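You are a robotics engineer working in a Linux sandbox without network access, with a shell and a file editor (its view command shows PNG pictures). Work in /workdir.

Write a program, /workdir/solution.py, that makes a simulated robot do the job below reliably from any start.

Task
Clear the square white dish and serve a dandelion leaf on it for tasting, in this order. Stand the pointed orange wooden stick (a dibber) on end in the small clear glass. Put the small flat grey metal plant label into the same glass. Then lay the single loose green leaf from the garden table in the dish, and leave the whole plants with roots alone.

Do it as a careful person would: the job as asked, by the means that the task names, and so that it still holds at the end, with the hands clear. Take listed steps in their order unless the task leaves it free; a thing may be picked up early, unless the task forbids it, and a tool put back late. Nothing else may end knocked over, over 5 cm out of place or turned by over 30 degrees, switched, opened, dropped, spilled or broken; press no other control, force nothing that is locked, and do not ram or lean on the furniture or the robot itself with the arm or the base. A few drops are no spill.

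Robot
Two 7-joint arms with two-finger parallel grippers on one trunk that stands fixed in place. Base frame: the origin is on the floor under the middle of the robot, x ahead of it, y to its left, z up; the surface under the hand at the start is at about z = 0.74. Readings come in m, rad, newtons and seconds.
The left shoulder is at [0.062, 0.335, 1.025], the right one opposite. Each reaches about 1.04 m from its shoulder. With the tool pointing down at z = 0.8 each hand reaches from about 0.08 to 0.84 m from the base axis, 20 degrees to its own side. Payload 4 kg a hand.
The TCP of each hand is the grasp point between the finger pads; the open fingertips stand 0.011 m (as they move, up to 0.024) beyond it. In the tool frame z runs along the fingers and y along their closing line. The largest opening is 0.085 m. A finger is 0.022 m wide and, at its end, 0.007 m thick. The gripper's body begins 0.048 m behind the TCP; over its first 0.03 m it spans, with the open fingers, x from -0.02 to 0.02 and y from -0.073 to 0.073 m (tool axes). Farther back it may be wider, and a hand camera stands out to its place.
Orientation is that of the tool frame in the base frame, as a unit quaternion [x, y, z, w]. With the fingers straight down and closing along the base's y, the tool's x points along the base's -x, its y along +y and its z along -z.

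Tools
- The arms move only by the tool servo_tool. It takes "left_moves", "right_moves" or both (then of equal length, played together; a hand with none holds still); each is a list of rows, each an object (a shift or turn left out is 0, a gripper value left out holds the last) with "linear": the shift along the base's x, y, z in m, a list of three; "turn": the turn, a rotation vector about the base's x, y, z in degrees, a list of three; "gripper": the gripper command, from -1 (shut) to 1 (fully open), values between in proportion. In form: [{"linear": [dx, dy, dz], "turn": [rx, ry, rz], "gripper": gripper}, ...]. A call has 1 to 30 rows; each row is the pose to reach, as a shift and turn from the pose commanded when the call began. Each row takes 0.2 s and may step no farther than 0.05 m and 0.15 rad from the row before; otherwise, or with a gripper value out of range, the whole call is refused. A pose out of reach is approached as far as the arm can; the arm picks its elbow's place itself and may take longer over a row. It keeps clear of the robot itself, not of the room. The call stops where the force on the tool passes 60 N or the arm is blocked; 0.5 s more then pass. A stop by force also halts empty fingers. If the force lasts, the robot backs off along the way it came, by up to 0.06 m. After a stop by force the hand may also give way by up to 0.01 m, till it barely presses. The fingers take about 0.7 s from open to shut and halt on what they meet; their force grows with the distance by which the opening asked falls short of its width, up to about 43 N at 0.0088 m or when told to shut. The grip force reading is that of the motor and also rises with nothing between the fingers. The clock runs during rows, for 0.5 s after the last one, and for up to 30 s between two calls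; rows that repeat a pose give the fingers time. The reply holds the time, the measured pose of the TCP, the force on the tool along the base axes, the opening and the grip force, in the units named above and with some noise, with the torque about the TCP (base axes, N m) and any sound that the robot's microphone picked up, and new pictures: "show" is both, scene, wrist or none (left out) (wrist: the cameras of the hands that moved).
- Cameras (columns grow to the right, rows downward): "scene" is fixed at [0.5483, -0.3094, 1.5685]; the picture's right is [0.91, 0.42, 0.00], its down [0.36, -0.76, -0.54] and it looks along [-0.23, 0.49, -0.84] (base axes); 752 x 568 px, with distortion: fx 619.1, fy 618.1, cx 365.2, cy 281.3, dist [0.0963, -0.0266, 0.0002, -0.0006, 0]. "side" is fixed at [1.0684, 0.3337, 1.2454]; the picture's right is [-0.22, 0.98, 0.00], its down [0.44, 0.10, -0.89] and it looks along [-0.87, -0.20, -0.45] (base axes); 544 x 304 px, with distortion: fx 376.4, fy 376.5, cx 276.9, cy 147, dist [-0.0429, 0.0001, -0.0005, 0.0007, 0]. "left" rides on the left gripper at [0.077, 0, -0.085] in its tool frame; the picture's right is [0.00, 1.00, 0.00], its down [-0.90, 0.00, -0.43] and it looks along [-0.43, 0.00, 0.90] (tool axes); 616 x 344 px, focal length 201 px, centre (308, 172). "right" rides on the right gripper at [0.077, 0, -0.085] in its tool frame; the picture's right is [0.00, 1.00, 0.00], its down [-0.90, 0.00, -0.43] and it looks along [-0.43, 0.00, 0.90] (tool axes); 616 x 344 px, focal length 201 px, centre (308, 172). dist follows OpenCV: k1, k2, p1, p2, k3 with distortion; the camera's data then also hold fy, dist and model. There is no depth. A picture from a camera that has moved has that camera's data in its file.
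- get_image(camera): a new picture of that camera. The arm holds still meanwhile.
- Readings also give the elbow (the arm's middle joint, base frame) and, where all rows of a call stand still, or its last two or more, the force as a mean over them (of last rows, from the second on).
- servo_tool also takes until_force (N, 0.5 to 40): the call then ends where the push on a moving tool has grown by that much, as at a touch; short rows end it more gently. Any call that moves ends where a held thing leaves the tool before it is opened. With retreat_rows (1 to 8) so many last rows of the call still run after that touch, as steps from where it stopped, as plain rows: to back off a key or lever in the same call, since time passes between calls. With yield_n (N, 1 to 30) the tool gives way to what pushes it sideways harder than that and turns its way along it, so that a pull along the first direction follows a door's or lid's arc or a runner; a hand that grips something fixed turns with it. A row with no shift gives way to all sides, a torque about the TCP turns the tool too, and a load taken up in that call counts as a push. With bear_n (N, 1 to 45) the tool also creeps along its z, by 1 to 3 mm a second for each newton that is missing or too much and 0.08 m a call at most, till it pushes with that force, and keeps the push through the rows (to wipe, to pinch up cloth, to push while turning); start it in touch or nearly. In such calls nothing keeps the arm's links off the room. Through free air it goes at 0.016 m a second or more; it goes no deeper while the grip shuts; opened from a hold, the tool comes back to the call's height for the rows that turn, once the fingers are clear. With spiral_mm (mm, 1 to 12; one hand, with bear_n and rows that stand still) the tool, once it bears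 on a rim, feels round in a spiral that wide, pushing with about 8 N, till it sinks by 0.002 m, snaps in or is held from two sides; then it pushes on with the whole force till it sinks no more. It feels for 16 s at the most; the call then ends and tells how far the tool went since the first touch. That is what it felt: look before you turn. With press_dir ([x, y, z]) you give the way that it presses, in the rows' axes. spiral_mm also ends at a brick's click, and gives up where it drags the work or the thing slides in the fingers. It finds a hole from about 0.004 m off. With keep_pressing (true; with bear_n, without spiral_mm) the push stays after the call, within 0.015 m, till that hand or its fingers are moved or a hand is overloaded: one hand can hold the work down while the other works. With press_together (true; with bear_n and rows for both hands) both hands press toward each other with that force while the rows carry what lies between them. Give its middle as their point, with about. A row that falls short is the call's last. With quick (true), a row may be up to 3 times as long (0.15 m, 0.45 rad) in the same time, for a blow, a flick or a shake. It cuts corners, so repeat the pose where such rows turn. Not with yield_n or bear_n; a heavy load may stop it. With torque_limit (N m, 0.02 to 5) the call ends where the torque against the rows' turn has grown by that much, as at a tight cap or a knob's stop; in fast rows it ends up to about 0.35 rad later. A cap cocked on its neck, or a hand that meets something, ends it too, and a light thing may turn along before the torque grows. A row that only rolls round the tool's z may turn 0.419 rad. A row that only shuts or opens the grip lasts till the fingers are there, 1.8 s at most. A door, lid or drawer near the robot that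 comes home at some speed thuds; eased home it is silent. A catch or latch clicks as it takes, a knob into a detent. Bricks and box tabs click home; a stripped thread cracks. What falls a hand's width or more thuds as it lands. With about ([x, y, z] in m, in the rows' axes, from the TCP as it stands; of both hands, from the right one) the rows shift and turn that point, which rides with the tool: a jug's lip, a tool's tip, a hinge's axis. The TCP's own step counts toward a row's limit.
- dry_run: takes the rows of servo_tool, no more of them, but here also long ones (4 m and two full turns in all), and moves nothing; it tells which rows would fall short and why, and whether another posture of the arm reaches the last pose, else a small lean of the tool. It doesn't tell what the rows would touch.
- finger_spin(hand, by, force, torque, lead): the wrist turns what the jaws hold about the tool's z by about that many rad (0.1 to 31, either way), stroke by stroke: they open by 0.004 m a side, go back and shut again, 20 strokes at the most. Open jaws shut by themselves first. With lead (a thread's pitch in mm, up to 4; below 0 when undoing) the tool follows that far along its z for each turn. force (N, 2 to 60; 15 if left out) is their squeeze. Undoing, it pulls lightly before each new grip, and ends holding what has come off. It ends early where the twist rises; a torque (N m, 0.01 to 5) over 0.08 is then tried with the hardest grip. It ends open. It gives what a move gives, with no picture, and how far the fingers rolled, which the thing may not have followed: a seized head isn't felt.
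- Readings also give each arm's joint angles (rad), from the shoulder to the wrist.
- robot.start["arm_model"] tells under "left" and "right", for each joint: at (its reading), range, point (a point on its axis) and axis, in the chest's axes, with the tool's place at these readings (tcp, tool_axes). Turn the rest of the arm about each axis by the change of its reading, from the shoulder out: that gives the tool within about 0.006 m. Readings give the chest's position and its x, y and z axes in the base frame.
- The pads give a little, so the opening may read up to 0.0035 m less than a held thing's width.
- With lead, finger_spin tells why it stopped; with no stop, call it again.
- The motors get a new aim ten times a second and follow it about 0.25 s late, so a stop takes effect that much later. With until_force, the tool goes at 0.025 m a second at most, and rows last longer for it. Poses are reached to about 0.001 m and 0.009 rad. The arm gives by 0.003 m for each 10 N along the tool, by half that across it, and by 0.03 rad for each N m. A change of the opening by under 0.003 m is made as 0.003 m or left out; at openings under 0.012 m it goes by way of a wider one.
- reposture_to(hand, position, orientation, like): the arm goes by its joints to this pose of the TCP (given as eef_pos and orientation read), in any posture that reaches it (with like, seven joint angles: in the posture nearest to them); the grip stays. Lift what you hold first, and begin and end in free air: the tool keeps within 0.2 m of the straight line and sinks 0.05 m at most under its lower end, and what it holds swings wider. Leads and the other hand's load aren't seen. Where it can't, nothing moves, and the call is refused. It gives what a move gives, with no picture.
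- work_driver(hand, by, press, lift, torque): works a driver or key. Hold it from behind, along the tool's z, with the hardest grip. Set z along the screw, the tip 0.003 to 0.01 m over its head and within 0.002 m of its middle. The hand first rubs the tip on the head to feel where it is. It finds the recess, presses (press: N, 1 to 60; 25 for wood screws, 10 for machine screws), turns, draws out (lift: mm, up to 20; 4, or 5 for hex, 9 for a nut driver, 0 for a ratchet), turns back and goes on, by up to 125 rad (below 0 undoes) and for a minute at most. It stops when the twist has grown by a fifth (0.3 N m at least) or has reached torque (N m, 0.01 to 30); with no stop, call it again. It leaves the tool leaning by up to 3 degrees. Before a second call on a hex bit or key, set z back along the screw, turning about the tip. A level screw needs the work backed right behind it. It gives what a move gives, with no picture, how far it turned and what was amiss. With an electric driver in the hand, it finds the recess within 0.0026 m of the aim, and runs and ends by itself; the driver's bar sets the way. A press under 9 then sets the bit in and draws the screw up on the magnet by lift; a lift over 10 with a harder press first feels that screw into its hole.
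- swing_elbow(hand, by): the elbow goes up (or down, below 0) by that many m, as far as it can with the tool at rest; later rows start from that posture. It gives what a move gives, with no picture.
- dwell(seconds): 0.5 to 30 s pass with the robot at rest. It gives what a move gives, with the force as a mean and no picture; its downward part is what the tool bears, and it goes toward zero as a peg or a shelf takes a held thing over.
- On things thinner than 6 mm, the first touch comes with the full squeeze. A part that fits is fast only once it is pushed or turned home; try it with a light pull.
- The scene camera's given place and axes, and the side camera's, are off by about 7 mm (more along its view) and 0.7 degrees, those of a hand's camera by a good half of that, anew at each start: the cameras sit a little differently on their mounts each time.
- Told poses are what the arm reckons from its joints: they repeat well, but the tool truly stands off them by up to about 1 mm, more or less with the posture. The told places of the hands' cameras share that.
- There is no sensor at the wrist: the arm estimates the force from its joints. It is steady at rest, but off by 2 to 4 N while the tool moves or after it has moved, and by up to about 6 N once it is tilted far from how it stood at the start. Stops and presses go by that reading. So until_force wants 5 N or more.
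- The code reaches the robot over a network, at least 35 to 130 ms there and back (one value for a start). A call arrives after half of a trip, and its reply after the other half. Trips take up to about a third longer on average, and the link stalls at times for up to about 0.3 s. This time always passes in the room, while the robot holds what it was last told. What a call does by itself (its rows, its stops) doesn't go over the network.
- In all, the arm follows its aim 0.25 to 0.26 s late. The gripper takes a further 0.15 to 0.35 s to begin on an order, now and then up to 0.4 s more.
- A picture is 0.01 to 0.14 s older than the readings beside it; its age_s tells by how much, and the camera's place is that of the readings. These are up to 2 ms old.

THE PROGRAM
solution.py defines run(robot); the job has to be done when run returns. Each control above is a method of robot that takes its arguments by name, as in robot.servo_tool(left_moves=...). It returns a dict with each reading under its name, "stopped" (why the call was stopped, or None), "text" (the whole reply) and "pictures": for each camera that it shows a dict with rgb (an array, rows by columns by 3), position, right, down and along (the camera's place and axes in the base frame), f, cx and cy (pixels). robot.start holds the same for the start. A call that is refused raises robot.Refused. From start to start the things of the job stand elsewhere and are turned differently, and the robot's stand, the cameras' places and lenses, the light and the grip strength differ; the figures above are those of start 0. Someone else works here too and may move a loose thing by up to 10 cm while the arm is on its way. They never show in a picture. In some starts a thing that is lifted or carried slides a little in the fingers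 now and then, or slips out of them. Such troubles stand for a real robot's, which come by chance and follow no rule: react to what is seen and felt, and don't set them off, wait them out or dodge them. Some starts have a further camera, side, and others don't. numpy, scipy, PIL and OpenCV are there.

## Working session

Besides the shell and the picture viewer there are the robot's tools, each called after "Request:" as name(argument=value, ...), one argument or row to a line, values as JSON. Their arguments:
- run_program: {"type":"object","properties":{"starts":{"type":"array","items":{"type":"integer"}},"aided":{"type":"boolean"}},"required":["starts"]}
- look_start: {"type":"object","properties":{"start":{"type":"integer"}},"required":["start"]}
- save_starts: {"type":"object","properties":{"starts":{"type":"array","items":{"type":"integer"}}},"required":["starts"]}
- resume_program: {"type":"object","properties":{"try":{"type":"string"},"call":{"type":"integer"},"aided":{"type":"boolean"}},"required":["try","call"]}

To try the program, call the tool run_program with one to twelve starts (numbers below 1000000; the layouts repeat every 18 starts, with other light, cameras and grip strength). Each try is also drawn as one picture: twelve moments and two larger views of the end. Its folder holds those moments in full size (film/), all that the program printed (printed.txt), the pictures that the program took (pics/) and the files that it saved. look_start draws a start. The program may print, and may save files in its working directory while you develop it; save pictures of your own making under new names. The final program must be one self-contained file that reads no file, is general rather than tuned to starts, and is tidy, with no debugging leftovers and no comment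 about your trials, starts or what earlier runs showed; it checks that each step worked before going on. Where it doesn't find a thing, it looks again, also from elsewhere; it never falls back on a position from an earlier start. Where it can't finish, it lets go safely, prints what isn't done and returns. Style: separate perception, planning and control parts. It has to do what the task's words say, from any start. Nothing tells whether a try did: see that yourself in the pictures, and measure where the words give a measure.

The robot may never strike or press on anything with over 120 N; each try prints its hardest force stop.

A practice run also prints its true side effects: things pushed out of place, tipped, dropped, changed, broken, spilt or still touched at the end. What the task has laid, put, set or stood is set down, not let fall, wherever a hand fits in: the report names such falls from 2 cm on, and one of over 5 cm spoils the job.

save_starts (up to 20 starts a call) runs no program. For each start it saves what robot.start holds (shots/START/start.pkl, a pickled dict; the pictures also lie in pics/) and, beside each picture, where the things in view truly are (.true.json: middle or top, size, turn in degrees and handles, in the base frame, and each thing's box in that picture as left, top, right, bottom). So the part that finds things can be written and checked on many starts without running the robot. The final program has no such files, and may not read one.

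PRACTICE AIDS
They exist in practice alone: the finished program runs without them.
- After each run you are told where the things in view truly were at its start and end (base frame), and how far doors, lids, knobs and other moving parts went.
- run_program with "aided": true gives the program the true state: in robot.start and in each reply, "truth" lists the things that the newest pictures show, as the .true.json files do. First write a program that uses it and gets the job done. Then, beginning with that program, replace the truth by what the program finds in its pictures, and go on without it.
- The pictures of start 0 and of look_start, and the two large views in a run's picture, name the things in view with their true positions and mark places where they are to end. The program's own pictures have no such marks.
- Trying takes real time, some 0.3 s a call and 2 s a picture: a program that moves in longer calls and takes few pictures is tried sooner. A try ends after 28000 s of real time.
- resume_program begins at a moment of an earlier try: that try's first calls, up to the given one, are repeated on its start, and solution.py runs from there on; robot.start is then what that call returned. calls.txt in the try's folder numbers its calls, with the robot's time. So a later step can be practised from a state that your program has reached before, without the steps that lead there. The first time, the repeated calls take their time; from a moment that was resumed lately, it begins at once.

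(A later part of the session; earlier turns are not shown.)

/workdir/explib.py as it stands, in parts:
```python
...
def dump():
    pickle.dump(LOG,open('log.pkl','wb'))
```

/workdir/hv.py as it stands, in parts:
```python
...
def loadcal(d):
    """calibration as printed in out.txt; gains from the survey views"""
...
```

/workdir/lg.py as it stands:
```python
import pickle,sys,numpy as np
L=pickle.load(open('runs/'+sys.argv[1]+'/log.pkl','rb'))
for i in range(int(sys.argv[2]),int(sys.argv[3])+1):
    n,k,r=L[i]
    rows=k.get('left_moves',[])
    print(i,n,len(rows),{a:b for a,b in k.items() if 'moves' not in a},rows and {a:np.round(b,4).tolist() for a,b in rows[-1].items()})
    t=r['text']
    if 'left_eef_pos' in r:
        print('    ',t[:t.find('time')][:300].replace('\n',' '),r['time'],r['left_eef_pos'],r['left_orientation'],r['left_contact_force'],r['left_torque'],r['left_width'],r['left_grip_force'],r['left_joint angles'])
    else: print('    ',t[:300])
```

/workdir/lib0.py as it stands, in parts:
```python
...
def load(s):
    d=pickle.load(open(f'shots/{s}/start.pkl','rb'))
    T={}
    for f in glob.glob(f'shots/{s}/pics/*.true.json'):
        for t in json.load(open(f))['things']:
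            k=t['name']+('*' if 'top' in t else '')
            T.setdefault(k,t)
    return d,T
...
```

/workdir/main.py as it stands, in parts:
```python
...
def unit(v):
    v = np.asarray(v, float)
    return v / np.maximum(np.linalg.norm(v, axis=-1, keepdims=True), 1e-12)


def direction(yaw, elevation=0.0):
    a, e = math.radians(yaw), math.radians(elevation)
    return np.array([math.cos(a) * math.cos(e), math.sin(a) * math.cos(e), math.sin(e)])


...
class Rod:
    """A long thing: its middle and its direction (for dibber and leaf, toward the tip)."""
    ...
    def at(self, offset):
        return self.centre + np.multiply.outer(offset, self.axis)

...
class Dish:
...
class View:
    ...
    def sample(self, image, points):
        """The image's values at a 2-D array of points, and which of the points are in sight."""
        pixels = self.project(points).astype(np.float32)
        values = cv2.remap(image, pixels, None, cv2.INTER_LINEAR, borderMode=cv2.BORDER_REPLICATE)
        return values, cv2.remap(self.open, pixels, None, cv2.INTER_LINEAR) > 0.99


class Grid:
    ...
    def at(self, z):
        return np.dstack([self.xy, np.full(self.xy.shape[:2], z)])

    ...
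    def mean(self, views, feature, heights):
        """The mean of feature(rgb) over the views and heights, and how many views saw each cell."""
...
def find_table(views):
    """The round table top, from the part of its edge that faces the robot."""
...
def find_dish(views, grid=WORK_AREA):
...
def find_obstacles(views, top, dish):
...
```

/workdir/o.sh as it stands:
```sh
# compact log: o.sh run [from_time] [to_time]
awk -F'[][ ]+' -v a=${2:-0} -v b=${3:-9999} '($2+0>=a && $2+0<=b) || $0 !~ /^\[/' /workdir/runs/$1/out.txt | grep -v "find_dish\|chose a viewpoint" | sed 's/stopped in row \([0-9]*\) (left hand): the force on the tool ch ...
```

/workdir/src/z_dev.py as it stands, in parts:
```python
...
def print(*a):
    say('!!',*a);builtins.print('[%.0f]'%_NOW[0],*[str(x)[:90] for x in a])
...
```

```bash
cd /workdir; cat hv.py; cat zoom.py; python - <<'E'
import pickle,cv2,numpy as np
L=pickle.load(open('runs/051_start206/log.pkl','rb'))
ims=[]
for c in (428,431,446,449,452,458):
    r=L[c][2];p=r['pictures']['left'];rgb=np.array(p['rgb'])
    A=np.array([p['right'],p['down'],p['along']]);l=A@(np.array([0.49,0.237,0.754])-p['position'])
    u,v=(l[:2]/l[2]*p['f']+[p['cx'],p['cy']]).astype(int)
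    crop=cv2.copyMakeBorder(rgb,50,50,50,50,0)[v:v+100,u:u+100]
    ims.append(cv2.resize(crop,None,fx=4,fy=4,interpolation=cv2.INTER_CUBIC))
cv2.imwrite('m.png',np.vstack([np.hstack(ims[:3]),np.hstack(ims[3:])])[...,::-1])
E
```

```text
from dl import *
import re,copy
def loadcal(d):
    """calibration as printed in out.txt; gains from the survey views"""
    V,L=runviews(d)
    m=re.search(r'calibrate \S+ \((.*?)\) \((.*?)\)',open(d+"/out.txt").read())
    sh=np.array(eval(m[1]))/1000;tw=np.array(eval(m[2]))/57.3;grid=Grid((0.55,0.12),(0.25,0.40),0.004)
    cols=np.concatenate([a[b] for a,b in (v.sample(v.raw,grid.at(0.74)) for v in V[:7])])
    c=Calibration(sh,tw,WOOD/np.median(cols,0))
    for v in V:v.calibrate(c)
    return V,L,c
def calls(d,key):
    return [int(m) for m in re.findall(r'c(\d+)\] '+key,open(d+'/out.txt').read())]
def tdib(v):
    t=tru(v,'wooden dibber');return t and Rod(np.array(t['centre']),direction(t['yaw'],t['tilt']))
import sys,cv2,numpy as np,os
out,cols,z=sys.argv[1],int(sys.argv[2]),float(sys.argv[3]);x0,y0,x1,y1=map(int,sys.argv[4].split(','));fs=sys.argv[5:]
ims=[]
for f in fs:
    m=cv2.imread(f)[y0:y1,x0:x1];m=cv2.resize(m,None,fx=z,fy=z,interpolation=cv2.INTER_CUBIC)
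    m=(255*(m/255.)**0.8).astype(np.uint8)
    cv2.putText(m,os.path.basename(f)[:-4],(5,18),0,0.6,(0,0,255),2);ims.append(m)
while len(ims)%cols: ims.append(ims[0]*0)
cv2.imwrite(out,np.vstack([np.hstack(ims[i:i+cols]) for i in range(0,len(ims),cols)]))
```

View /workdir/m.png

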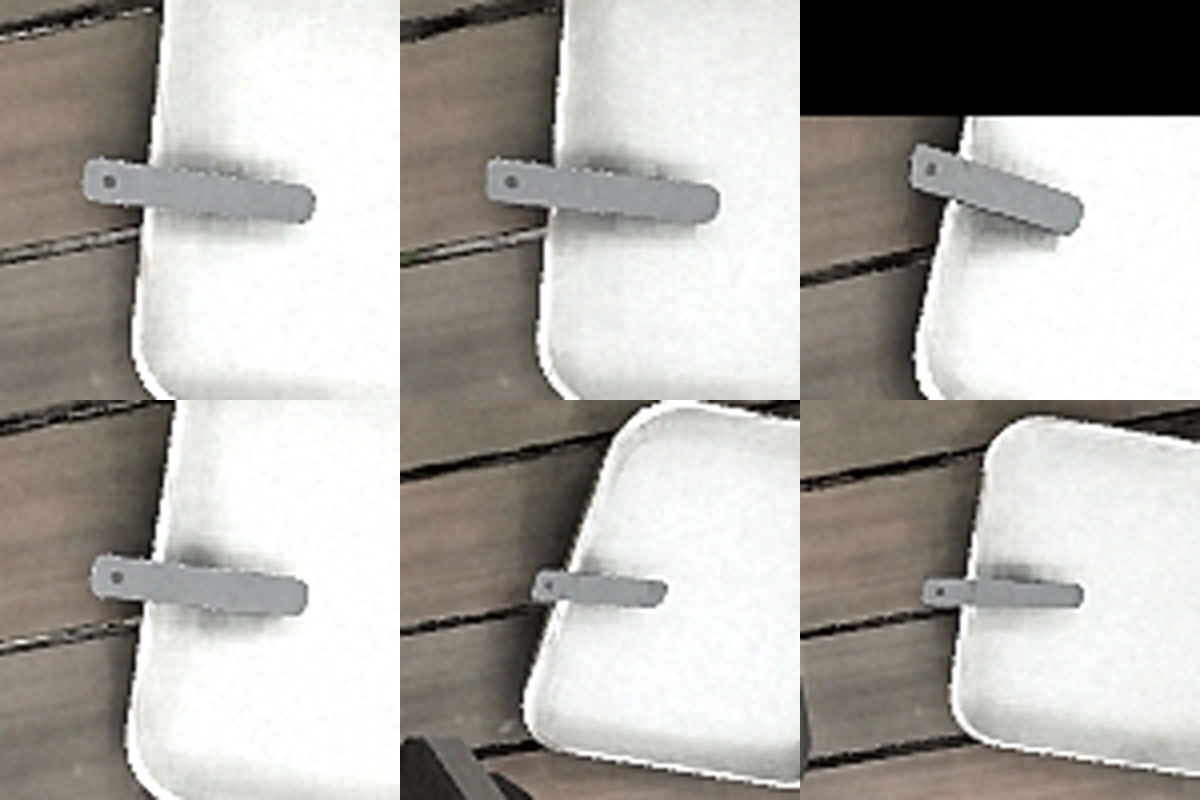

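```bash
cd /workdir; grep -n "find_dish\|!!\|chose the\|TOUCH\|find_lying_label" runs/051_start113/out.txt | awk -F'[][ ]+' '$2+0>=336' | sed 's/stopped in row \([0-9]*\) (left hand): the force on the tool changed.*/TOUCH/; s/ [0-9.]*s / /; s/^[0-9]*://' | cut -c1-125 | awk '/find_dish/{split($4,a,",");k=int(substr(a[1],2)/3) int(a[2]/3); if(k==p)next;p=k} {print}' | head -70; cat dl.py | head -30
```

```text
[341.0 c254] find_dish (527.6,192.1,740.0) 70.1 c0.77 | T (528,192,749) 70.0 1 
[341.0 c254] find_lying_label (493.3,280.7,741.0) yaw 60.5 el 0.0 c0.83 | T (496,282,751) -116.0 22 
[346.8 c256] chose the label (489.4,282.9,767.0) h150 z(-0.23,0.13,-0.97) room 70.5
[359.4 c265] find_dish (527.6,191.9,740.0) 70.2 c0.78 | T (528,192,748) 70.0 1 
[359.4 c265] find_lying_label (486.7,285.9,741.0) yaw 66.7 el 0.0 c0.86 | T (487,286,741) -114.0 180 
[363.0 c268] chose the label (482.1,287.9,758.7) h157 z(-0.00,0.00,-1.00) room 50.1
[363.7 c269] find_dish (538.0,188.1,740.0) 70.1 c0.43 | T (528,192,748) 70.0 1 
[363.7 c269] find_lying_label (486.8,286.1,741.0) yaw 66.3 el 0.0 c0.9 | T (487,286,741) -114.0 180 
[379.6 c284] chose the dish's rim (530.3,240.3,777.7) h160 z(-0.00,0.00,-1.00) room 54.1
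[387.3 c291] find_dish (536.1,215.8,740.0) 66.2 c0.79 | T (536,216,747) 66.0 0 
[387.3 c291] find_lying_label (485.7,283.5,741.0) yaw 66.5 el 0.0 c0.89 | T (486,283,741) -113.0 180 
[390.6 c294] chose the label (481.2,285.5,758.7) h156 z(-0.00,0.00,-1.00) room 52.6
[391.3 c295] find_lying_label (485.6,283.4,741.0) yaw 67.3 el 0.0 c0.81 | T (486,283,741) -113.0 180 
[402.1 c308] !! a move was cut short: stopped in row 3 (left hand): the held thing left the tool; the commanded pose is now t
[408.7 c314] find_lying_label (483.9,283.1,741.0) yaw 66.6 el 0.0 c0.89 | T (484,283,741) -113.0 180 
[412.2 c317] chose the label (483.9,283.1,758.7) h157 z(-0.00,0.00,-1.00) room 54.3
[413.0 c318] find_lying_label (483.7,282.9,741.0) yaw 67.5 el 0.0 c0.78 | T (484,283,741) -113.0 180 
[423.0 c331] !! a move was cut short: stopped in row 4 (left hand): the held thing left the tool; the commanded pose is now t
[429.6 c337] find_lying_label (482.9,282.8,741.0) yaw 67.7 el 0.0 c0.9 | T (483,283,741) -112.0 180 
[432.8 c340] chose the label (482.9,282.8,758.7) h158 z(-0.00,0.00,-1.00) room 54.9
[433.6 c341] find_lying_label (482.2,283.3,741.0) yaw 66.8 el 0.0 c0.83 | T (483,283,741) -112.0 180 
[444.6 c354] !! a move was cut short: stopped in row 4 (left hand): the held thing left the tool; the commanded pose is now t
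[451.3 c360] find_lying_label (487.4,286.3,748.3) yaw 90.4 el -14.6 c0.64 | T (488,286,741) -91.0 180 
[458.2 c363] chose the label (487.6,254.1,773.8) h270 z(-0.00,0.62,-0.79) room 18.9
[459.0 c364] find_dish None None c0.64 | T (536,216,747) 66.0 0 
[459.0 c364] find_lying_label (487.6,287.0,748.6) yaw 90.7 el -15.1 c0.7 | T (488,286,741) -91.0 180 
[465.7 c368] !! the fingers are empty
[475.4 c374] find_dish (543.5,227.2,740.0) 79.6 c0.83 | T (544,227,747) 80.0 0 
[475.4 c374] find_lying_label (485.0,285.8,741.0) yaw 80.9 el 0.0 c0.5 | T (488,286,741) -91.0 180 
[480.0 c376] chose the label (480.6,286.5,767.0) h171 z(-0.26,0.04,-0.97) room 59.9
[491.4 c384] find_lying_label (475.2,286.0,741.0) yaw 89.3 el 0.0 c0.92 | T (476,286,741) -91.0 180 
[494.7 c387] chose the label (470.2,286.1,758.7) h179 z(-0.00,0.00,-1.00) room 54.8
[495.5 c388] find_lying_label (474.7,285.6,741.0) yaw 88.7 el 0.0 c0.86 | T (476,286,741) -91.0 180 
[507.3 c403] !! a move was cut short: stopped in row 5 (left hand): the held thing left the tool; the commanded pose is now t
[513.8 c409] find_lying_label None c0.42 | T (512,281,753) -104.0 166 
[517.1 c412] find_dish (542.7,227.3,740.0) 79.8 c0.79 | T (544,227,747) 80.0 0 
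[517.1 c412] find_lying_label (512.2,280.7,754.0) yaw 76.9 el 14.6 c0.48 | T (512,281,753) -104.0 166 
[520.1 c415] find_lying_label (512.0,280.8,754.0) yaw 76.1 el 14.6 c0.52 | T (512,281,753) -104.0 166 
[526.9 c433] chose the label (519.0,309.0,779.5) h256 z(-0.00,-0.00,-1.00) room 44.6
[527.7 c434] find_dish None None c0.52 | T (544,227,747) 80.0 0 
[527.7 c434] find_lying_label None c0.34 | T (512,281,753) -104.0 166 
[527.7 c434] !! the label is no longer where it was
"""dev helpers"""
import glob,pickle,time,sys
src=''.join(open(f).read() for f in sorted(glob.glob('/workdir/src/[abc]*.py')))
exec(compile(src,'main','exec'))
np.set_printoptions(precision=4,suppress=True,linewidth=160)
def cal0(): return Calibration(np.zeros(3),np.zeros(3),np.ones(3))
def mkview(r,cal):
    v=View(r['pictures']['left'],Pose(np.array(r['left_eef_pos']),Rotation.from_quat(r['left_orientation']).as_matrix()),r['left_width'],cal)
    v.tag=r.get('tag');v.truth=r.get('truth',[]);v.r=r;return v
def survey(d):
    L=pickle.load(open(d+'/log.pkl','rb'));T={}
    for r in L:
        for t in r.get('truth',[]):
            if 'top' not in t:T[t['name']]=t
    return [mkview(r,cal0()) for r in L],T
DIRS=sorted(glob.glob('/workdir/runs/01[45]_*'),key=lambda d:int(d.split('start')[1]))
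def bgr(a): return np.clip(a,0,255).astype(np.uint8)[:,:,::-1].copy() if a.ndim==3 else cv2.cvtColor(np.clip(a,0,255).astype(np.uint8),cv2.COLOR_GRAY2BGR)
def tile(ims,cols,out):
    h=max(m.shape[0] for m in ims);w=max(m.shape[1] for m in ims)
    ims=[cv2.copyMakeBorder(m,0,h-m.shape[0],0,w-m.shape[1],0) for m in ims]
    while len(ims)%cols: ims.append(ims[0]*0)
    cv2.imwrite(out,np.vstack([np.hstack(ims[i:i+cols]) for i in range(0,len(ims),cols)]))
def calsurvey(d):
    V,T=survey(d);q=pickle.load(open("/workdir/cal.pkl","rb"))[d];c=Calibration(q[0],q[1],q[3])
    for v in V:v.calibrate(c)
    return V,T,c
def runviews(d):
    L=pickle.load(open(d+'/log.pkl','rb'));V=[]
    for i,(n,k,r) in enumerate(L):
        if r.get('pictures') and 'left' in r['pictures']:
```

```bash
cd /workdir; python lg.py 051_start113 269 289 | grep -v dry_run | cut -c1-210; sh o.sh 051_start113 363 388 | grep inhand; python - <<'E'
import pickle,cv2,numpy as np
L=pickle.load(open('runs/051_start113/log.pkl','rb'))
ims=[np.array(r['pictures']['left']['rgb']) for i,(n,k,r) in enumerate(L) if r.get('pictures') and i in (265,269,286,287,288,291,360,364)]
print([i for i,(n,k,r) in enumerate(L) if r.get('pictures') and 260<i<300])
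while len(ims)%2:ims.append(ims[0]*0)
cv2.imwrite('m.png',np.vstack([np.hstack(ims[i:i+2]) for i in range(0,len(ims),2)])[...,::-1])
E
```

```text
269 servo_tool 1 {'show': 'wrist'} {}
      363.7 [0.4817, 0.288, 0.8086] [0.979, -0.205, 0.003, 0.001] [-1.2, -0.9, 0.1] [0.21, -0.19, 0.0] 0.0652 0.1 [-0.517, 0.855, -0.979, 1.892, -2.231, -0.913, 2.634]
     every row is in reach
     every row is in reach
     every row is in reach
     every row is in reach
     every row is in reach
     every row is in reach
     left hand would fall short: row 2, 3 (row 2: joint 6, 7 at its end (1 is at the shoulder); short by 0.028 m and 0.646 rad; another posture of the arm reaches the last pose)
277 servo_tool 4 {} {'linear': [0.0051, -0.0019, -0.0449], 'turn': [0.1828, 0.3128, -0.089]}
      366.4 [0.4863, 0.2824, 0.7691] [0.978, -0.208, 0.001, 0.008] [-5.5, -3.3, 15.7] [-0.53, 0.27, -0.17] 0.068 7.3 [-0.475, 0.935, -0.918, 1.892, -2.155, -0.848, 2.592]
278 servo_tool 17 {'until_force': 5} {'linear': [0.0005, 0.0037, -0.0154], 'turn': [0.9208, -0.0765, 0.271]}
      368.9 [0.4879, 0.2859, 0.7591] [0.978, -0.207, 0.002, 0.0] [-0.8, -0.3, 5.2] [-0.15, 0.0, -0.11] 0.0685 1.3 [-0.456, 0.944, -0.89, 1.897, -2.124, -0.834, 2.562]
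279 servo_tool 2 {} {'linear': [0.0, 0.0, -0.005]}
      369.9 [0.4877, 0.2855, 0.7577] [0.979, -0.203, 0.001, -0.006] [-2.4, -1.6, 11.2] [0.09, -0.06, 0.05] 0.0692 3.5 [-0.443, 0.944, -0.881, 1.895, -2.121, -0.838, 2.545]
280 servo_tool 2 {} {'gripper': 0.2706}
      375.6 [0.4898, 0.2902, 0.76] [0.98, -0.201, 0.002, -0.012] [-1.5, 3.8, 14.3] [0.43, -0.2, -0.04] 0.0592 5.8 [-0.443, 0.935, -0.876, 1.895, -2.114, -0.84, 2.541]
281 servo_tool 2 {} {'linear': [0.0, 0.0, 0.007]}
      376.6 [0.4882, 0.2875, 0.7609] [0.979, -0.202, 0.001, -0.004] [0.2, 0.5, 3.9] [0.22, -0.03, 0.06] 0.0573 0.1 [-0.454, 0.941, -0.89, 1.894, -2.128, -0.843, 2.555]
282 servo_tool 4 {} {'linear': [0.0, 0.0, 0.04], 'turn': [-0.0, 0.0, 0.0]}
      378.0 [0.4873, 0.2868, 0.8008] [0.979, -0.203, 0.0, -0.004] [0.0, -1.6, 0.3] [0.27, -0.17, 0.08] 0.0545 0.0 [-0.494, 0.878, -0.965, 1.873, -2.213, -0.923, 2.616]
     every row is in reach
284 servo_tool 5 {} {'linear': [0.043, -0.0465, 0.0019], 'turn': [-0.4516, 0.0791, 3.5675]}
      379.6 [0.5304, 0.2408, 0.8021] [0.985, -0.174, -0.001, -0.003] [0.5, 0.0, 0.6] [0.02, 0.03, -0.02] 0.0545 0.1 [-0.356, 0.937, -0.946, 1.698, -2.246, -1.002, 2.566]
285 servo_tool 4 {} {'linear': [-0.0001, -0.0005, -0.0244], 'turn': [-0.3583, -0.0536, 0.1743]}
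      380.9 [0.5297, 0.2404, 0.7784] [0.985, -0.17, 0.001, 0.002] [-0.3, -1.0, 2.1] [0.29, -0.11, 0.05] 0.0545 0.1 [-0.347, 0.974, -0.918, 1.716, -2.208, -0.949, 2.532]
286 servo_tool 1 {'show': 'wrist'} {}
      381.7 [0.53, 0.2404, 0.7787] [0.985, -0.17, 0.001, 0.002] [-0.3, -0.9, 2.1] [0.26, -0.11, 0.06] 0.0545 0.1 [-0.347, 0.974, -0.918, 1.716, -2.208, -0.949, 2.532]
287 servo_tool 4 {} {'gripper': 0.5294}
      383.3 [0.5302, 0.2405, 0.7785] [0.986, -0.169, 0.001, 0.002] [-0.6, -1.3, 2.1] [0.11, -0.09, 0.04] 0.0652 0.0 [-0.347, 0.974, -0.918, 1.716, -2.208, -0.949, 2.532]
288 servo_tool 3 {} {'linear': [0.0001, -0.0002, 0.0242], 'turn': [0.2454, 0.0733, -0.4096]}
      384.5 [0.5302, 0.2404, 0.8021] [0.985, -0.175, 0.0, 0.003] [-0.3, 0.2, 0.6] [0.04, -0.09, 0.02] 0.0657 0.0 [-0.365, 0.942, -0.955, 1.698, -2.244, -0.998, 2.569]
     every row is in reach
[381.7 c286] inhand rel label true end (-56.6,-27.6,17.9) mid (-55.1,-27.5,17.6) ang 3 SLID
[265, 269, 286, 291, 295]
```

View /workdir/m.png

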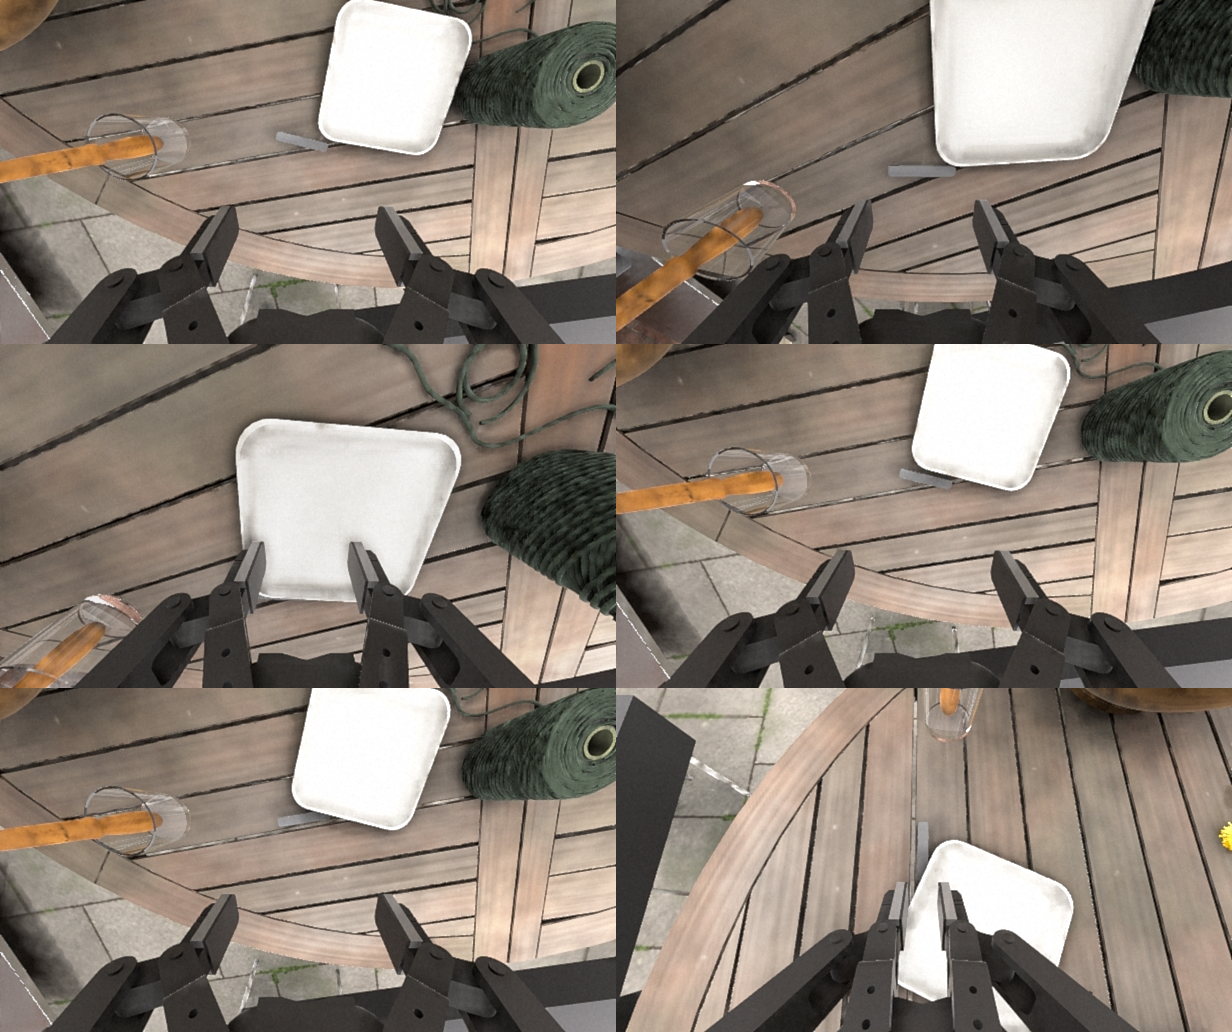

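```bash
cd /workdir; sh o.sh 051_start206 215 490 | grep "find_lying_label\|!!\|label_drags\|label_pinches 0" | cut -c1-125 | head -50; cat > t2.py <<'E'
from hv import *
import json
# dataset of views with the label lying in sight
D=[]
for d in sorted(glob.glob('runs/051_*')+glob.glob('runs/02[35]_*')+glob.glob('runs/021_*')):
    try: V,L,c=loadcal(d)
    except Exception as e: print(d,e);continue
    top=find_table(V[:7]);dish=find_dish(V[:7]);obs=find_obstacles(V[:7],top,dish)
    n=0
    for v in V[7:]:
        T={t['name']:t for t in v.truth if 'top' not in t};t=T.get('zinc plant label');s=T.get('square dish')
        if s:dish=Dish(np.array([*s['centre'][:2],0.74]),s['yaw'])
        if not t or not 0.74<t['centre'][2]<0.76:continue
        C=np.array(t['centre']);pts=Rod(C,direction(t['yaw'])).at(np.linspace(-0.03,0.03,9))
        if v.sample(v.open,pts[None])[1].mean()<1 or np.linalg.norm(v.position-C)>0.3 or unit(v.position-C)[2]<0.75:continue
        if 'wooden dibber' in T and T['wooden dibber']['centre'][2]<0.77:continue
        v.r=None;v.picture=None;v.raw=None;v.rgb=v.rgb.astype(np.float16);v.truth=None
        D.append((d[5:],v.__dict__,t,dish,top,obs));n+=1
    print(d[5:],n,end='; ')
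import copyreg
pickle.dump([(a,b,c,e.__dict__,f.__dict__,[o.__dict__ for o in g]) for a,b,c,e,f,g in D],open('lab.pkl','wb'))
E
python t2.py
```

```text
[223.1 c155] find_lying_label (536.9,372.8,741.0) yaw 28.3 el 0.0 c0.91 | T (536,372,741) 28.0 0 
[223.1 c155] label_pinches 0
[223.1 c155] label_drags 113
[241.9 c165] find_lying_label (511.8,374.0,741.0) yaw 27.7 el 0.0 c0.93 | T (511,373,741) 28.0 0 
[241.9 c165] label_pinches 0
[241.9 c165] label_drags 484
[265.0 c177] find_lying_label (500.7,381.4,741.0) yaw 29.5 el 0.0 c0.83 | T (500,380,741) 29.0 0 
[265.0 c177] label_pinches 0
[265.0 c177] label_drags 562
[289.7 c189] find_lying_label (489.1,387.4,741.0) yaw 29.4 el 0.0 c0.89 | T (488,387,741) 29.0 0 
[297.5 c197] find_lying_label (489.1,387.4,741.0) yaw 29.3 el 0.0 c0.92 | T (488,387,741) 29.0 0 
[311.1 c212] !! a move was cut short: stopped in row 16 (left hand): the held thing left the tool; the commanded pose is now 
[318.7 c218] find_lying_label (484.9,279.9,741.0) yaw 122.9 el 0.0 c0.87 | T (484,279,741) -57.0 0 
[322.0 c221] find_lying_label (484.7,280.2,741.0) yaw 122.9 el 0.0 c0.86 | T (484,279,741) -57.0 0 
[322.0 c221] label_pinches 0
[322.0 c221] label_drags 571
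[339.4 c231] find_lying_label (489.4,286.9,741.0) yaw 122.9 el 0.0 c0.81 | T (489,286,741) -57.0 0 
[339.4 c231] label_pinches 0
[339.4 c231] label_drags 932
[357.2 c241] find_lying_label (497.8,300.4,741.0) yaw 123.2 el 0.0 c0.93 | T (497,299,741) -56.0 0 
[362.1 c245] find_lying_label None c0.39 | T (497,299,741) -56.0 0 
[362.1 c245] !! the label is no longer where it was
[369.4 c250] find_lying_label (497.7,300.9,741.0) yaw 122.9 el 0.0 c0.7 | T (497,299,741) -56.0 0 
[374.4 c254] find_lying_label (498.0,300.9,741.0) yaw 121.6 el 0.0 c0.5 | T (497,299,741) -56.0 0 
[388.6 c270] !! a move was cut short: stopped in row 3 (left hand): the held thing left the tool; the commanded pose is now t
[395.0 c276] find_lying_label (530.6,384.0,741.0) yaw 70.7 el 0.0 c0.96 | T (529,382,741) -110.0 180 
[398.2 c279] find_lying_label (530.4,383.6,741.0) yaw 70.3 el 0.0 c0.94 | T (529,382,741) -110.0 180 
[398.2 c279] label_pinches 0
[398.2 c279] label_drags 84
[415.0 c289] find_lying_label (507.4,384.8,741.0) yaw 70.2 el 0.0 c0.94 | T (507,383,741) -110.0 180 
[415.0 c289] label_pinches 0
[415.0 c289] label_drags 474
[429.4 c299] find_lying_label (495.6,391.2,741.0) yaw 69.8 el 0.0 c0.69 | T (495,390,741) -110.0 180 
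[433.3 c303] find_lying_label (495.7,391.4,741.0) yaw 69.5 el 0.0 c0.93 | T (495,390,741) -110.0 180 
[453.9 c325] find_lying_label (470.3,248.3,754.3) yaw 70.8 el 15.1 c0.77 | T (469,246,754) -109.0 165 
[457.4 c328] find_lying_label None c0.3 | T (469,246,754) -109.0 165 
[460.2 c331] find_lying_label (470.1,248.6,754.4) yaw 70.6 el 15.4 c0.54 | T (469,246,754) -109.0 165 
[463.1 c334] find_lying_label (469.8,247.9,754.2) yaw 70.3 el 15.1 c0.51 | T (469,246,754) -109.0 165 
[470.0 c338] find_lying_label (469.9,247.3,754.2) yaw 70.7 el 15.1 c0.55 | T (469,246,754) -109.0 165 
021_start36 0; 021_start39 0; 021_start41 0; 021_start47 0; 023_start37 9; 023_start38 5; 023_start40 0; 023_start41 7; 023_start43 4; 023_start45 5; 023_start47 4; 023_start50 7; 025_start37 9; 025_start38 4; 025_start40 4; 025_start41 4; 025_start43 16; 025_start50 6; 051_start112 107; 051_start113 46; 051_start206 48; 
```

```bash
cd /workdir; ls; ls src; wc -l src/*.py; cat mk.sh; cat ed.py
```

```text
cal.pkl
chk.py
dl.py
e1.py
ed.py
exp1.py
exp10.py
exp11.py
exp2.py
exp3.py
exp4.py
exp5.py
exp6.py
exp7.py
exp8.py
exp9.py
expc.py
explib.py
gl.pkl
gl.py
grid.py
gs.py
hv.py
lab.pkl
lg.py
lib0.py
lm.py
m.png
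m2.png
main.py
mk.sh
mont.py
o.sh
pics
pr.sh
rp.py
runs
shots
solution.py
src
src_bak1
src_bak2
src_bak3
start0
summ.py
t1.py
t10.py
t11.py
t12.py
t2.py
t3.py
t4.py
t5.py
t6.py
t7.py
t8.py
t9.pkl
t9.py
v
xp1.py
xp2.py
xp3.py
xp4.py
xq1.py
xq2.py
xq3.py
xq4.py
xq5.py
xq6.py
xq7.py
xq8.py
xq9.py
xr1.py
xs.py
zoom.py
a1_geom.py
a2_things.py
b1_camera.py
b2_detect.py
c_plan.py
d_control.py
e_job.py
survey1.py
z_dev.py
  120 src/a1_geom.py
   84 src/a2_things.py
  163 src/b1_camera.py
  382 src/b2_detect.py
  322 src/c_plan.py
   82 src/d_control.py
  483 src/e_job.py
   35 src/survey1.py
   88 src/z_dev.py
 1759 total
cd /workdir; cat src/[a-e]*.py > main.py; cat main.py src/z_dev.py > solution.py; python -c "import solution"; python chk.py
import glob
def rep(old,new,count=1):
    hits=[f for f in glob.glob('/workdir/src/[a-ez]*.py') if old in open(f).read()]
    assert len(hits)==1,(hits,old[:70])
    s=open(hits[0]).read();assert count==0 or s.count(old)==count,(s.count(old),old[:70])
    open(hits[0],'w').write(s.replace(old,new))
def between(a,b,new):
    hits=[f for f in glob.glob('/workdir/src/[a-e]*.py') if a in open(f).read()]
    assert len(hits)==1,(hits,a)
    s=open(hits[0]).read();i=s.index(a);j=s.index(b,i+1) if b else len(s)
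    open(hits[0],'w').write(s[:i]+new+s[j:])
```

```bash
cd /workdir; cat src/a1_geom.py src/a2_things.py src/b1_camera.py
```

```text
"""Clear the dish (dibber, then label, into the glass) and serve the loose leaf on it.

The left hand does the job and its camera does the looking.  Parts: geometry, perception,
planning, control, and the job itself.  Lengths are in metres, angles in degrees.
"""
import contextlib
import copy
import functools
import itertools
import math
from dataclasses import dataclass

import cv2
import numpy as np
from scipy import ndimage, optimize
from scipy.spatial.transform import Rotation

# ======================================================================================
# Geometry
# ======================================================================================

UP = np.array([0.0, 0.0, 1.0])


def unit(v):
    v = np.asarray(v, float)
    return v / np.maximum(np.linalg.norm(v, axis=-1, keepdims=True), 1e-12)


def direction(yaw, elevation=0.0):
    a, e = math.radians(yaw), math.radians(elevation)
    return np.array([math.cos(a) * math.cos(e), math.sin(a) * math.cos(e), math.sin(e)])


def yaw_of(v):
    return math.degrees(math.atan2(v[1], v[0]))


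def elevation_of(v):
    return math.degrees(math.atan2(v[2], math.hypot(v[0], v[1])))


def wrap(angle, period=360.0):
    return (angle + period / 2) % period - period / 2


def turn(axis, angle):
    return Rotation.from_rotvec(unit(axis) * math.radians(angle)).as_matrix()


def turn_onto(a, b):
    """The smallest rotation that takes direction a to direction b."""
    return Rotation.align_vectors([b], [a])[0].as_matrix()


def at_height(p, z):
    return np.array([p[0], p[1], z], float)


def flat_distance(a, b):
    return math.hypot(a[0] - b[0], a[1] - b[1])


def tool(heading, tilt=0.0):
    """Tool axes with the camera looking toward `heading`; `tilt` points the fingers that way."""
    return turn(UP, heading) @ turn([0, 1, 0], 180.0 - tilt)


@dataclass
class Pose:
    pos: np.ndarray
    rot: np.ndarray

    def to_base(self, points):
        return np.asarray(points) @ self.rot.T + self.pos

    def to_tool(self, points):
        return (np.asarray(points) - self.pos) @ self.rot

    def shifted(self, shift):
        return Pose(self.pos + shift, self.rot)

    def backed(self, distance):
        return self.shifted(-distance * self.rot[:, 2])

    def near(self, other, distance, angle):
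        swing = Rotation.from_matrix(self.rot @ other.rot.T).magnitude()
        return np.linalg.norm(self.pos - other.pos) < distance and swing < math.radians(angle)

    def heading(self, near=180.0):
        """The tool's twist about the vertical, counted in the turn that lies nearest to `near`."""
        q = Rotation.from_matrix(self.rot @ tool(0).T).as_quat()
        return near + wrap(2 * math.degrees(math.atan2(q[2], q[3])) - near)


def placing(rot, tool_point, target):
    """The pose with axes `rot` that puts a point given in the tool frame at `target`."""
    return Pose(np.asarray(target, float) - rot @ np.asarray(tool_point, float), rot)


def interpolate(poses, heading, step, turn_step):
    """Poses along a path, at most a step apart, without the first.

    `heading` is that of the first pose as the wrist is wound; larger turns go by way of the
    heading 180, which is the middle of the wrist's range.
    """
    out = []
    for a, b in zip(poses, poses[1:]):
        goal = b.heading(near=heading)
        if abs(goal - heading) > 10 and abs(goal - 180) > 180:
            goal = b.heading()
        leans = [Rotation.from_matrix(tool(h).T @ p.rot).as_rotvec() for h, p in ((heading, a), (goal, b))]
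        sweep = abs(goal - heading) + math.degrees(np.linalg.norm(leans[1] - leans[0]))
        count = max(1, math.ceil(np.linalg.norm(b.pos - a.pos) / step), math.ceil(sweep / turn_step))
        for t in np.arange(1, count + 1) / count:
            lean = Rotation.from_rotvec(leans[0] + t * (leans[1] - leans[0])).as_matrix()
            out.append(Pose(a.pos + t * (b.pos - a.pos), tool(heading + t * (goal - heading)) @ lean))
        heading = goal
    return out


# ---- The things, with their sizes; heights count from the table ----

TABLE, TABLE_RADIUS = 0.74, 0.70
DISH_HALF, DISH_CORNER, DISH_RIM, DISH_FLOOR = 0.0625, 0.018, 0.016, 0.0057
GLASS_RADIUS, GLASS_RIM, GLASS_FLOOR = 0.027, 0.058, 0.009
DIBBER_LENGTH = 0.127
DIBBER_PROFILE = 0.001 * np.array([[0, 2, 4, 8, 14, 22, 30, 40, 50, 55, 60, 80, 100, 118, 124, 127],
                                   [0, 4.7, 6.2, 7.8, 8.8, 9.2, 9, 7.7, 6.3, 7.7, 7.2, 6.8, 5.6, 4.3, 2.8, 0]])
DIBBER_BALANCE = -0.010   # its centre of gravity lies toward the handle
LABEL_LENGTH, LABEL_WIDTH = 0.058, 0.010
LEAF_LENGTH = 0.137
LEAF_GRIP = 0.044    # how far from its middle, toward the stem's end, the leaf is held


def dibber_radius(offset):
    """The dibber's radius at a distance from its middle toward its tip."""
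    return np.interp(offset + DIBBER_LENGTH / 2, *DIBBER_PROFILE)


@dataclass
class Rod:
    """A long thing: its middle and its direction (for dibber and leaf, toward the tip)."""
    centre: np.ndarray
    axis: np.ndarray

    def at(self, offset):
        return self.centre + np.multiply.outer(offset, self.axis)

    def into(self, pose):
        return Rod(pose.to_tool(self.centre), self.axis @ pose.rot)

    def out_of(self, pose):
        return Rod(pose.to_base(self.centre), pose.rot @ self.axis)

    def reversed(self):
        return Rod(self.centre, -self.axis)


def centred(held):
    """A thing in the tool frame once the pads have closed on it."""
    return Rod(held.centre * [1, 0, 1], unit(held.axis * [1, 0, 1]))


def carried(pose, before, after):
    """The pose that goes along with a thing as it shifts, turns about the vertical and tips."""
    swing = turn(UP, yaw_of(after.axis) - yaw_of(before.axis))
    swing = turn_onto(swing @ before.axis, after.axis) @ swing
    return Pose(after.centre + swing @ (pose.pos - before.centre), swing @ pose.rot)


@dataclass
class Dish:
    centre: np.ndarray   # on the table
    yaw: float

    def outside(self, points):
        """How far points lie beyond the rim, seen from above; negative inside."""
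        local = np.abs((np.asarray(points) - self.centre) @ turn(UP, self.yaw))[..., :2]
        local -= DISH_HALF - DISH_CORNER
        return np.linalg.norm(np.maximum(local, 0), axis=-1) + np.minimum(local.max(-1), 0) - DISH_CORNER

    def surface(self, points):
        """The height of the dish, or else of the table, under the points."""
        return self.centre[2] + np.interp(self.outside(points), [-0.0095, -0.004, -0.001, 0.0],
                                          [DISH_FLOOR, DISH_RIM, DISH_RIM, 0.0])


@dataclass
class Column:
    """An upright round thing."""
    centre: np.ndarray   # on the table
    radius: float
    height: float

    def covers(self, points, margin=0.0):
        return np.linalg.norm(points[..., :2] - self.centre[:2], axis=-1) < self.radius + margin

    def distance(self, points, hollow=False):
        local = points - self.centre
        out = np.hypot(local[..., 0], local[..., 1]) - self.radius
        out, above = (np.abs(out) - 0.001 if hollow else out), local[..., 2] - self.height
        return np.hypot(np.maximum(out, 0), np.maximum(above, 0)) + np.minimum(np.maximum(out, above), 0)


# ---- The hand's shape, in the tool frame ----

FULL_OPENING = 0.085
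FINGER_TIP = 0.024
LENS = np.array([0.077, 0.0, -0.085])


def low_edge(tilt):
    """The middle of the fingers' lowest edge when the tool is tilted."""
    return np.array([math.copysign(0.011, tilt), 0.0, FINGER_TIP])


def finger_tip(width):
    """How far the fingertips stand beyond the TCP; they draw back as they open."""
    return FINGER_TIP - 0.013 * (max(width - 0.03, 0.0) / (FULL_OPENING - 0.03)) ** 2


def gripper_boxes(width):
    """Boxes (x, y and z ranges) that enclose the fingers and their links."""
    half, tip = width / 2, finger_tip(width)
    boxes = [((-0.011, 0.011), (half, half + 0.008), (tip - 0.004, tip)),
             ((-0.011, 0.011), (half, half + 0.013), (tip - 0.037, tip - 0.004)),
             ((-0.020, 0.020), (half, half + 0.026), (-0.075, tip - 0.040)),
             ((-0.022, 0.022), (0.0, 0.045), (-0.095, -0.054))]
    outer = np.linspace(half + 0.030, max(0.067, half + 0.031), 6)
    back = np.linspace(tip - 0.037, -0.075, 7)
    boxes += [((-0.016, 0.016), (half, y), (low, high)) for y, high, low in zip(outer, back, back[1:])]
    return boxes + [(x, (-y[1], -y[0]), z) for x, y, z in boxes]


WRIST_BOXES = [((-0.057, -0.030), (-0.018, 0.018), (-0.120, -0.080)),
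               ((0.065, 0.103), (-0.015, 0.015), (-0.118, -0.078)),
               ((0.038, 0.088), (-0.046, 0.046), (-0.165, -0.135)),
               ((-0.042, 0.042), (-0.042, 0.042), (-0.360, -0.095))]


# ======================================================================================
# Perception
# ======================================================================================

WOOD = np.array([135.0, 118.0, 106.0])   # pictures are balanced so that the table has this colour


@dataclass
class Calibration:
    """What the pictures tell about the hand camera's mount and its colours."""
    shift: np.ndarray
    twist: np.ndarray
    gains: np.ndarray


class View:
    """One picture of the hand camera together with the place it was taken from."""

    def __init__(self, picture, pose, width, calibration):
        self.picture, self.pose, self.width = picture, pose, width
        self.raw = np.asarray(picture["rgb"], np.float32)
        self.focal = np.array([picture["f"], picture.get("fy", picture["f"])], float)
        self.centre = np.array([picture["cx"], picture["cy"]], float) - 0.5
        if picture.get("dist") is not None:
            matrix = np.vstack([np.c_[np.diag(self.focal), self.centre], UP])
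            self.raw = cv2.undistort(self.raw, matrix, np.array(picture["dist"], float))
        self.calibrate(calibration)
        self.open = self.unhidden()

    def calibrate(self, calibration):
        p, rot = self.picture, self.pose.rot
        self.position = np.array(p["position"]) + rot @ calibration.shift
        self.axes = Rotation.from_rotvec(rot @ calibration.twist).apply([p["right"], p["down"], p["along"]])
        self.rgb = self.raw * calibration.gains.astype(np.float32)

    def project(self, points):
        local = (np.asarray(points) - self.position) @ self.axes.T
        return local[..., :2] / np.maximum(local[..., 2:], 1e-3) * self.focal + self.centre

    def unhidden(self):
        """1 where the picture shows the room, 0 where it shows the gripper."""
        mask = np.ones(self.raw.shape[:2], np.uint8)
        for box in gripper_boxes(self.width):
            corners = self.project(self.pose.to_base(list(itertools.product(*box))))
            cv2.fillConvexPoly(mask, cv2.convexHull(corners.round().astype(np.int32)), 0)
        return cv2.erode(mask, np.ones((5, 5), np.uint8)).astype(np.float32)

    def sample(self, image, points):
        """The image's values at a 2-D array of points, and which of the points are in sight."""
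        pixels = self.project(points).astype(np.float32)
        values = cv2.remap(image, pixels, None, cv2.INTER_LINEAR, borderMode=cv2.BORDER_REPLICATE)
        return values, cv2.remap(self.open, pixels, None, cv2.INTER_LINEAR) > 0.99


class Grid:
    """A level lattice of points; pictures are mapped onto it to be seen from straight above."""

    def __init__(self, centre, half, cell):
        self.cell = cell
        x, y = (c + cell * np.arange(-round(h / cell), round(h / cell) + 1)
                for c, h in zip(centre, np.broadcast_to(half, 2)))
        self.xy = np.stack(np.meshgrid(x, y, indexing="ij"), -1)

    def at(self, z):
        return np.dstack([self.xy, np.full(self.xy.shape[:2], z)])

    def blur(self, image, sigma):
        return cv2.GaussianBlur(image.astype(np.float32), (0, 0), sigma / self.cell)

    def mean(self, views, feature, heights):
        """The mean of feature(rgb) over the views and heights, and how many views saw each cell."""
        total, count = 0.0, 0.0
        for view in views:
            image = feature(view.rgb).astype(np.float32)
            for z in heights:
                values, seen = view.sample(image, self.at(z))
                total, count = total + values * seen, count + seen
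        return (total / np.maximum(count, 1)).astype(np.float32), count / len(heights)


WORK_AREA = Grid((0.55, 0.12), (0.37, 0.56), 0.002)


def grey(rgb):
    return rgb.mean(-1)


def calibrate(views, calibration):
    """Balance the colours, and correct the camera's mount until all views show one table top."""
    grid = Grid((0.55, 0.12), (0.25, 0.40), 0.002)
    points, colours = grid.at(TABLE), []
    for view in views:
        values, seen = view.sample(view.raw, points)
        colours.append(values[seen])
    gains = WOOD / np.median(np.concatenate(colours), 0)
    spread = np.array([0.005, 0.005, 0.01, 0.008, 0.008, 0.008])
    origin = np.r_[calibration.shift, calibration.twist]
    state = origin.copy()
    for blur in (0.008, 0.008, 0.006, 0.004, 0.004, 0.003, 0.003, 0.002, 0.002, 0.002, 0.002):
        calibration = Calibration(state[:3], state[3:], gains)
        images, slopes, weights = [], [], []
        for view in views:
            view.calibrate(calibration)
            image, seen = view.sample(np.log(grey(view.rgb) + 20), points)
            images.append(grid.blur(image, blur) - grid.blur(image, 3 * blur))
            rays = points - view.position
            gx, gy = np.gradient(images[-1], grid.cell)
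            normal = np.dstack([gx, gy, -(gx * rays[..., 0] + gy * rays[..., 1]) / rays[..., 2]])
            slopes.append(np.dstack([normal @ view.pose.rot, np.cross(rays, normal) @ view.pose.rot]))
            weights.append((grid.blur(seen, 2 * blur) > 0.95) * unit(rays)[..., 2] ** 4)
        information, pull = np.diag(spread ** -2.0), (origin - state) / spread ** 2
        for i, j in itertools.combinations(range(len(views)), 2):
            error = images[i] - images[j]
            noise = grid.blur(error ** 2, 0.012) + 1e-5
            mismatch = noise / (grid.blur(images[i] ** 2 + images[j] ** 2, 0.012) + 1e-5)
            weight = np.minimum(weights[i], weights[j]) * np.exp(-4 * mismatch) / noise * 0.01
            used = weight > 1e-3
            slope = (slopes[i] - slopes[j])[used]
            information += (slope.T * weight[used]) @ slope
            pull += slope.T @ (weight * error)[used]
        state = state + np.linalg.solve(information, pull)
    calibration = Calibration(state[:3], state[3:], gains)
    for view in views:
        view.calibrate(calibration)
    return calibration
```

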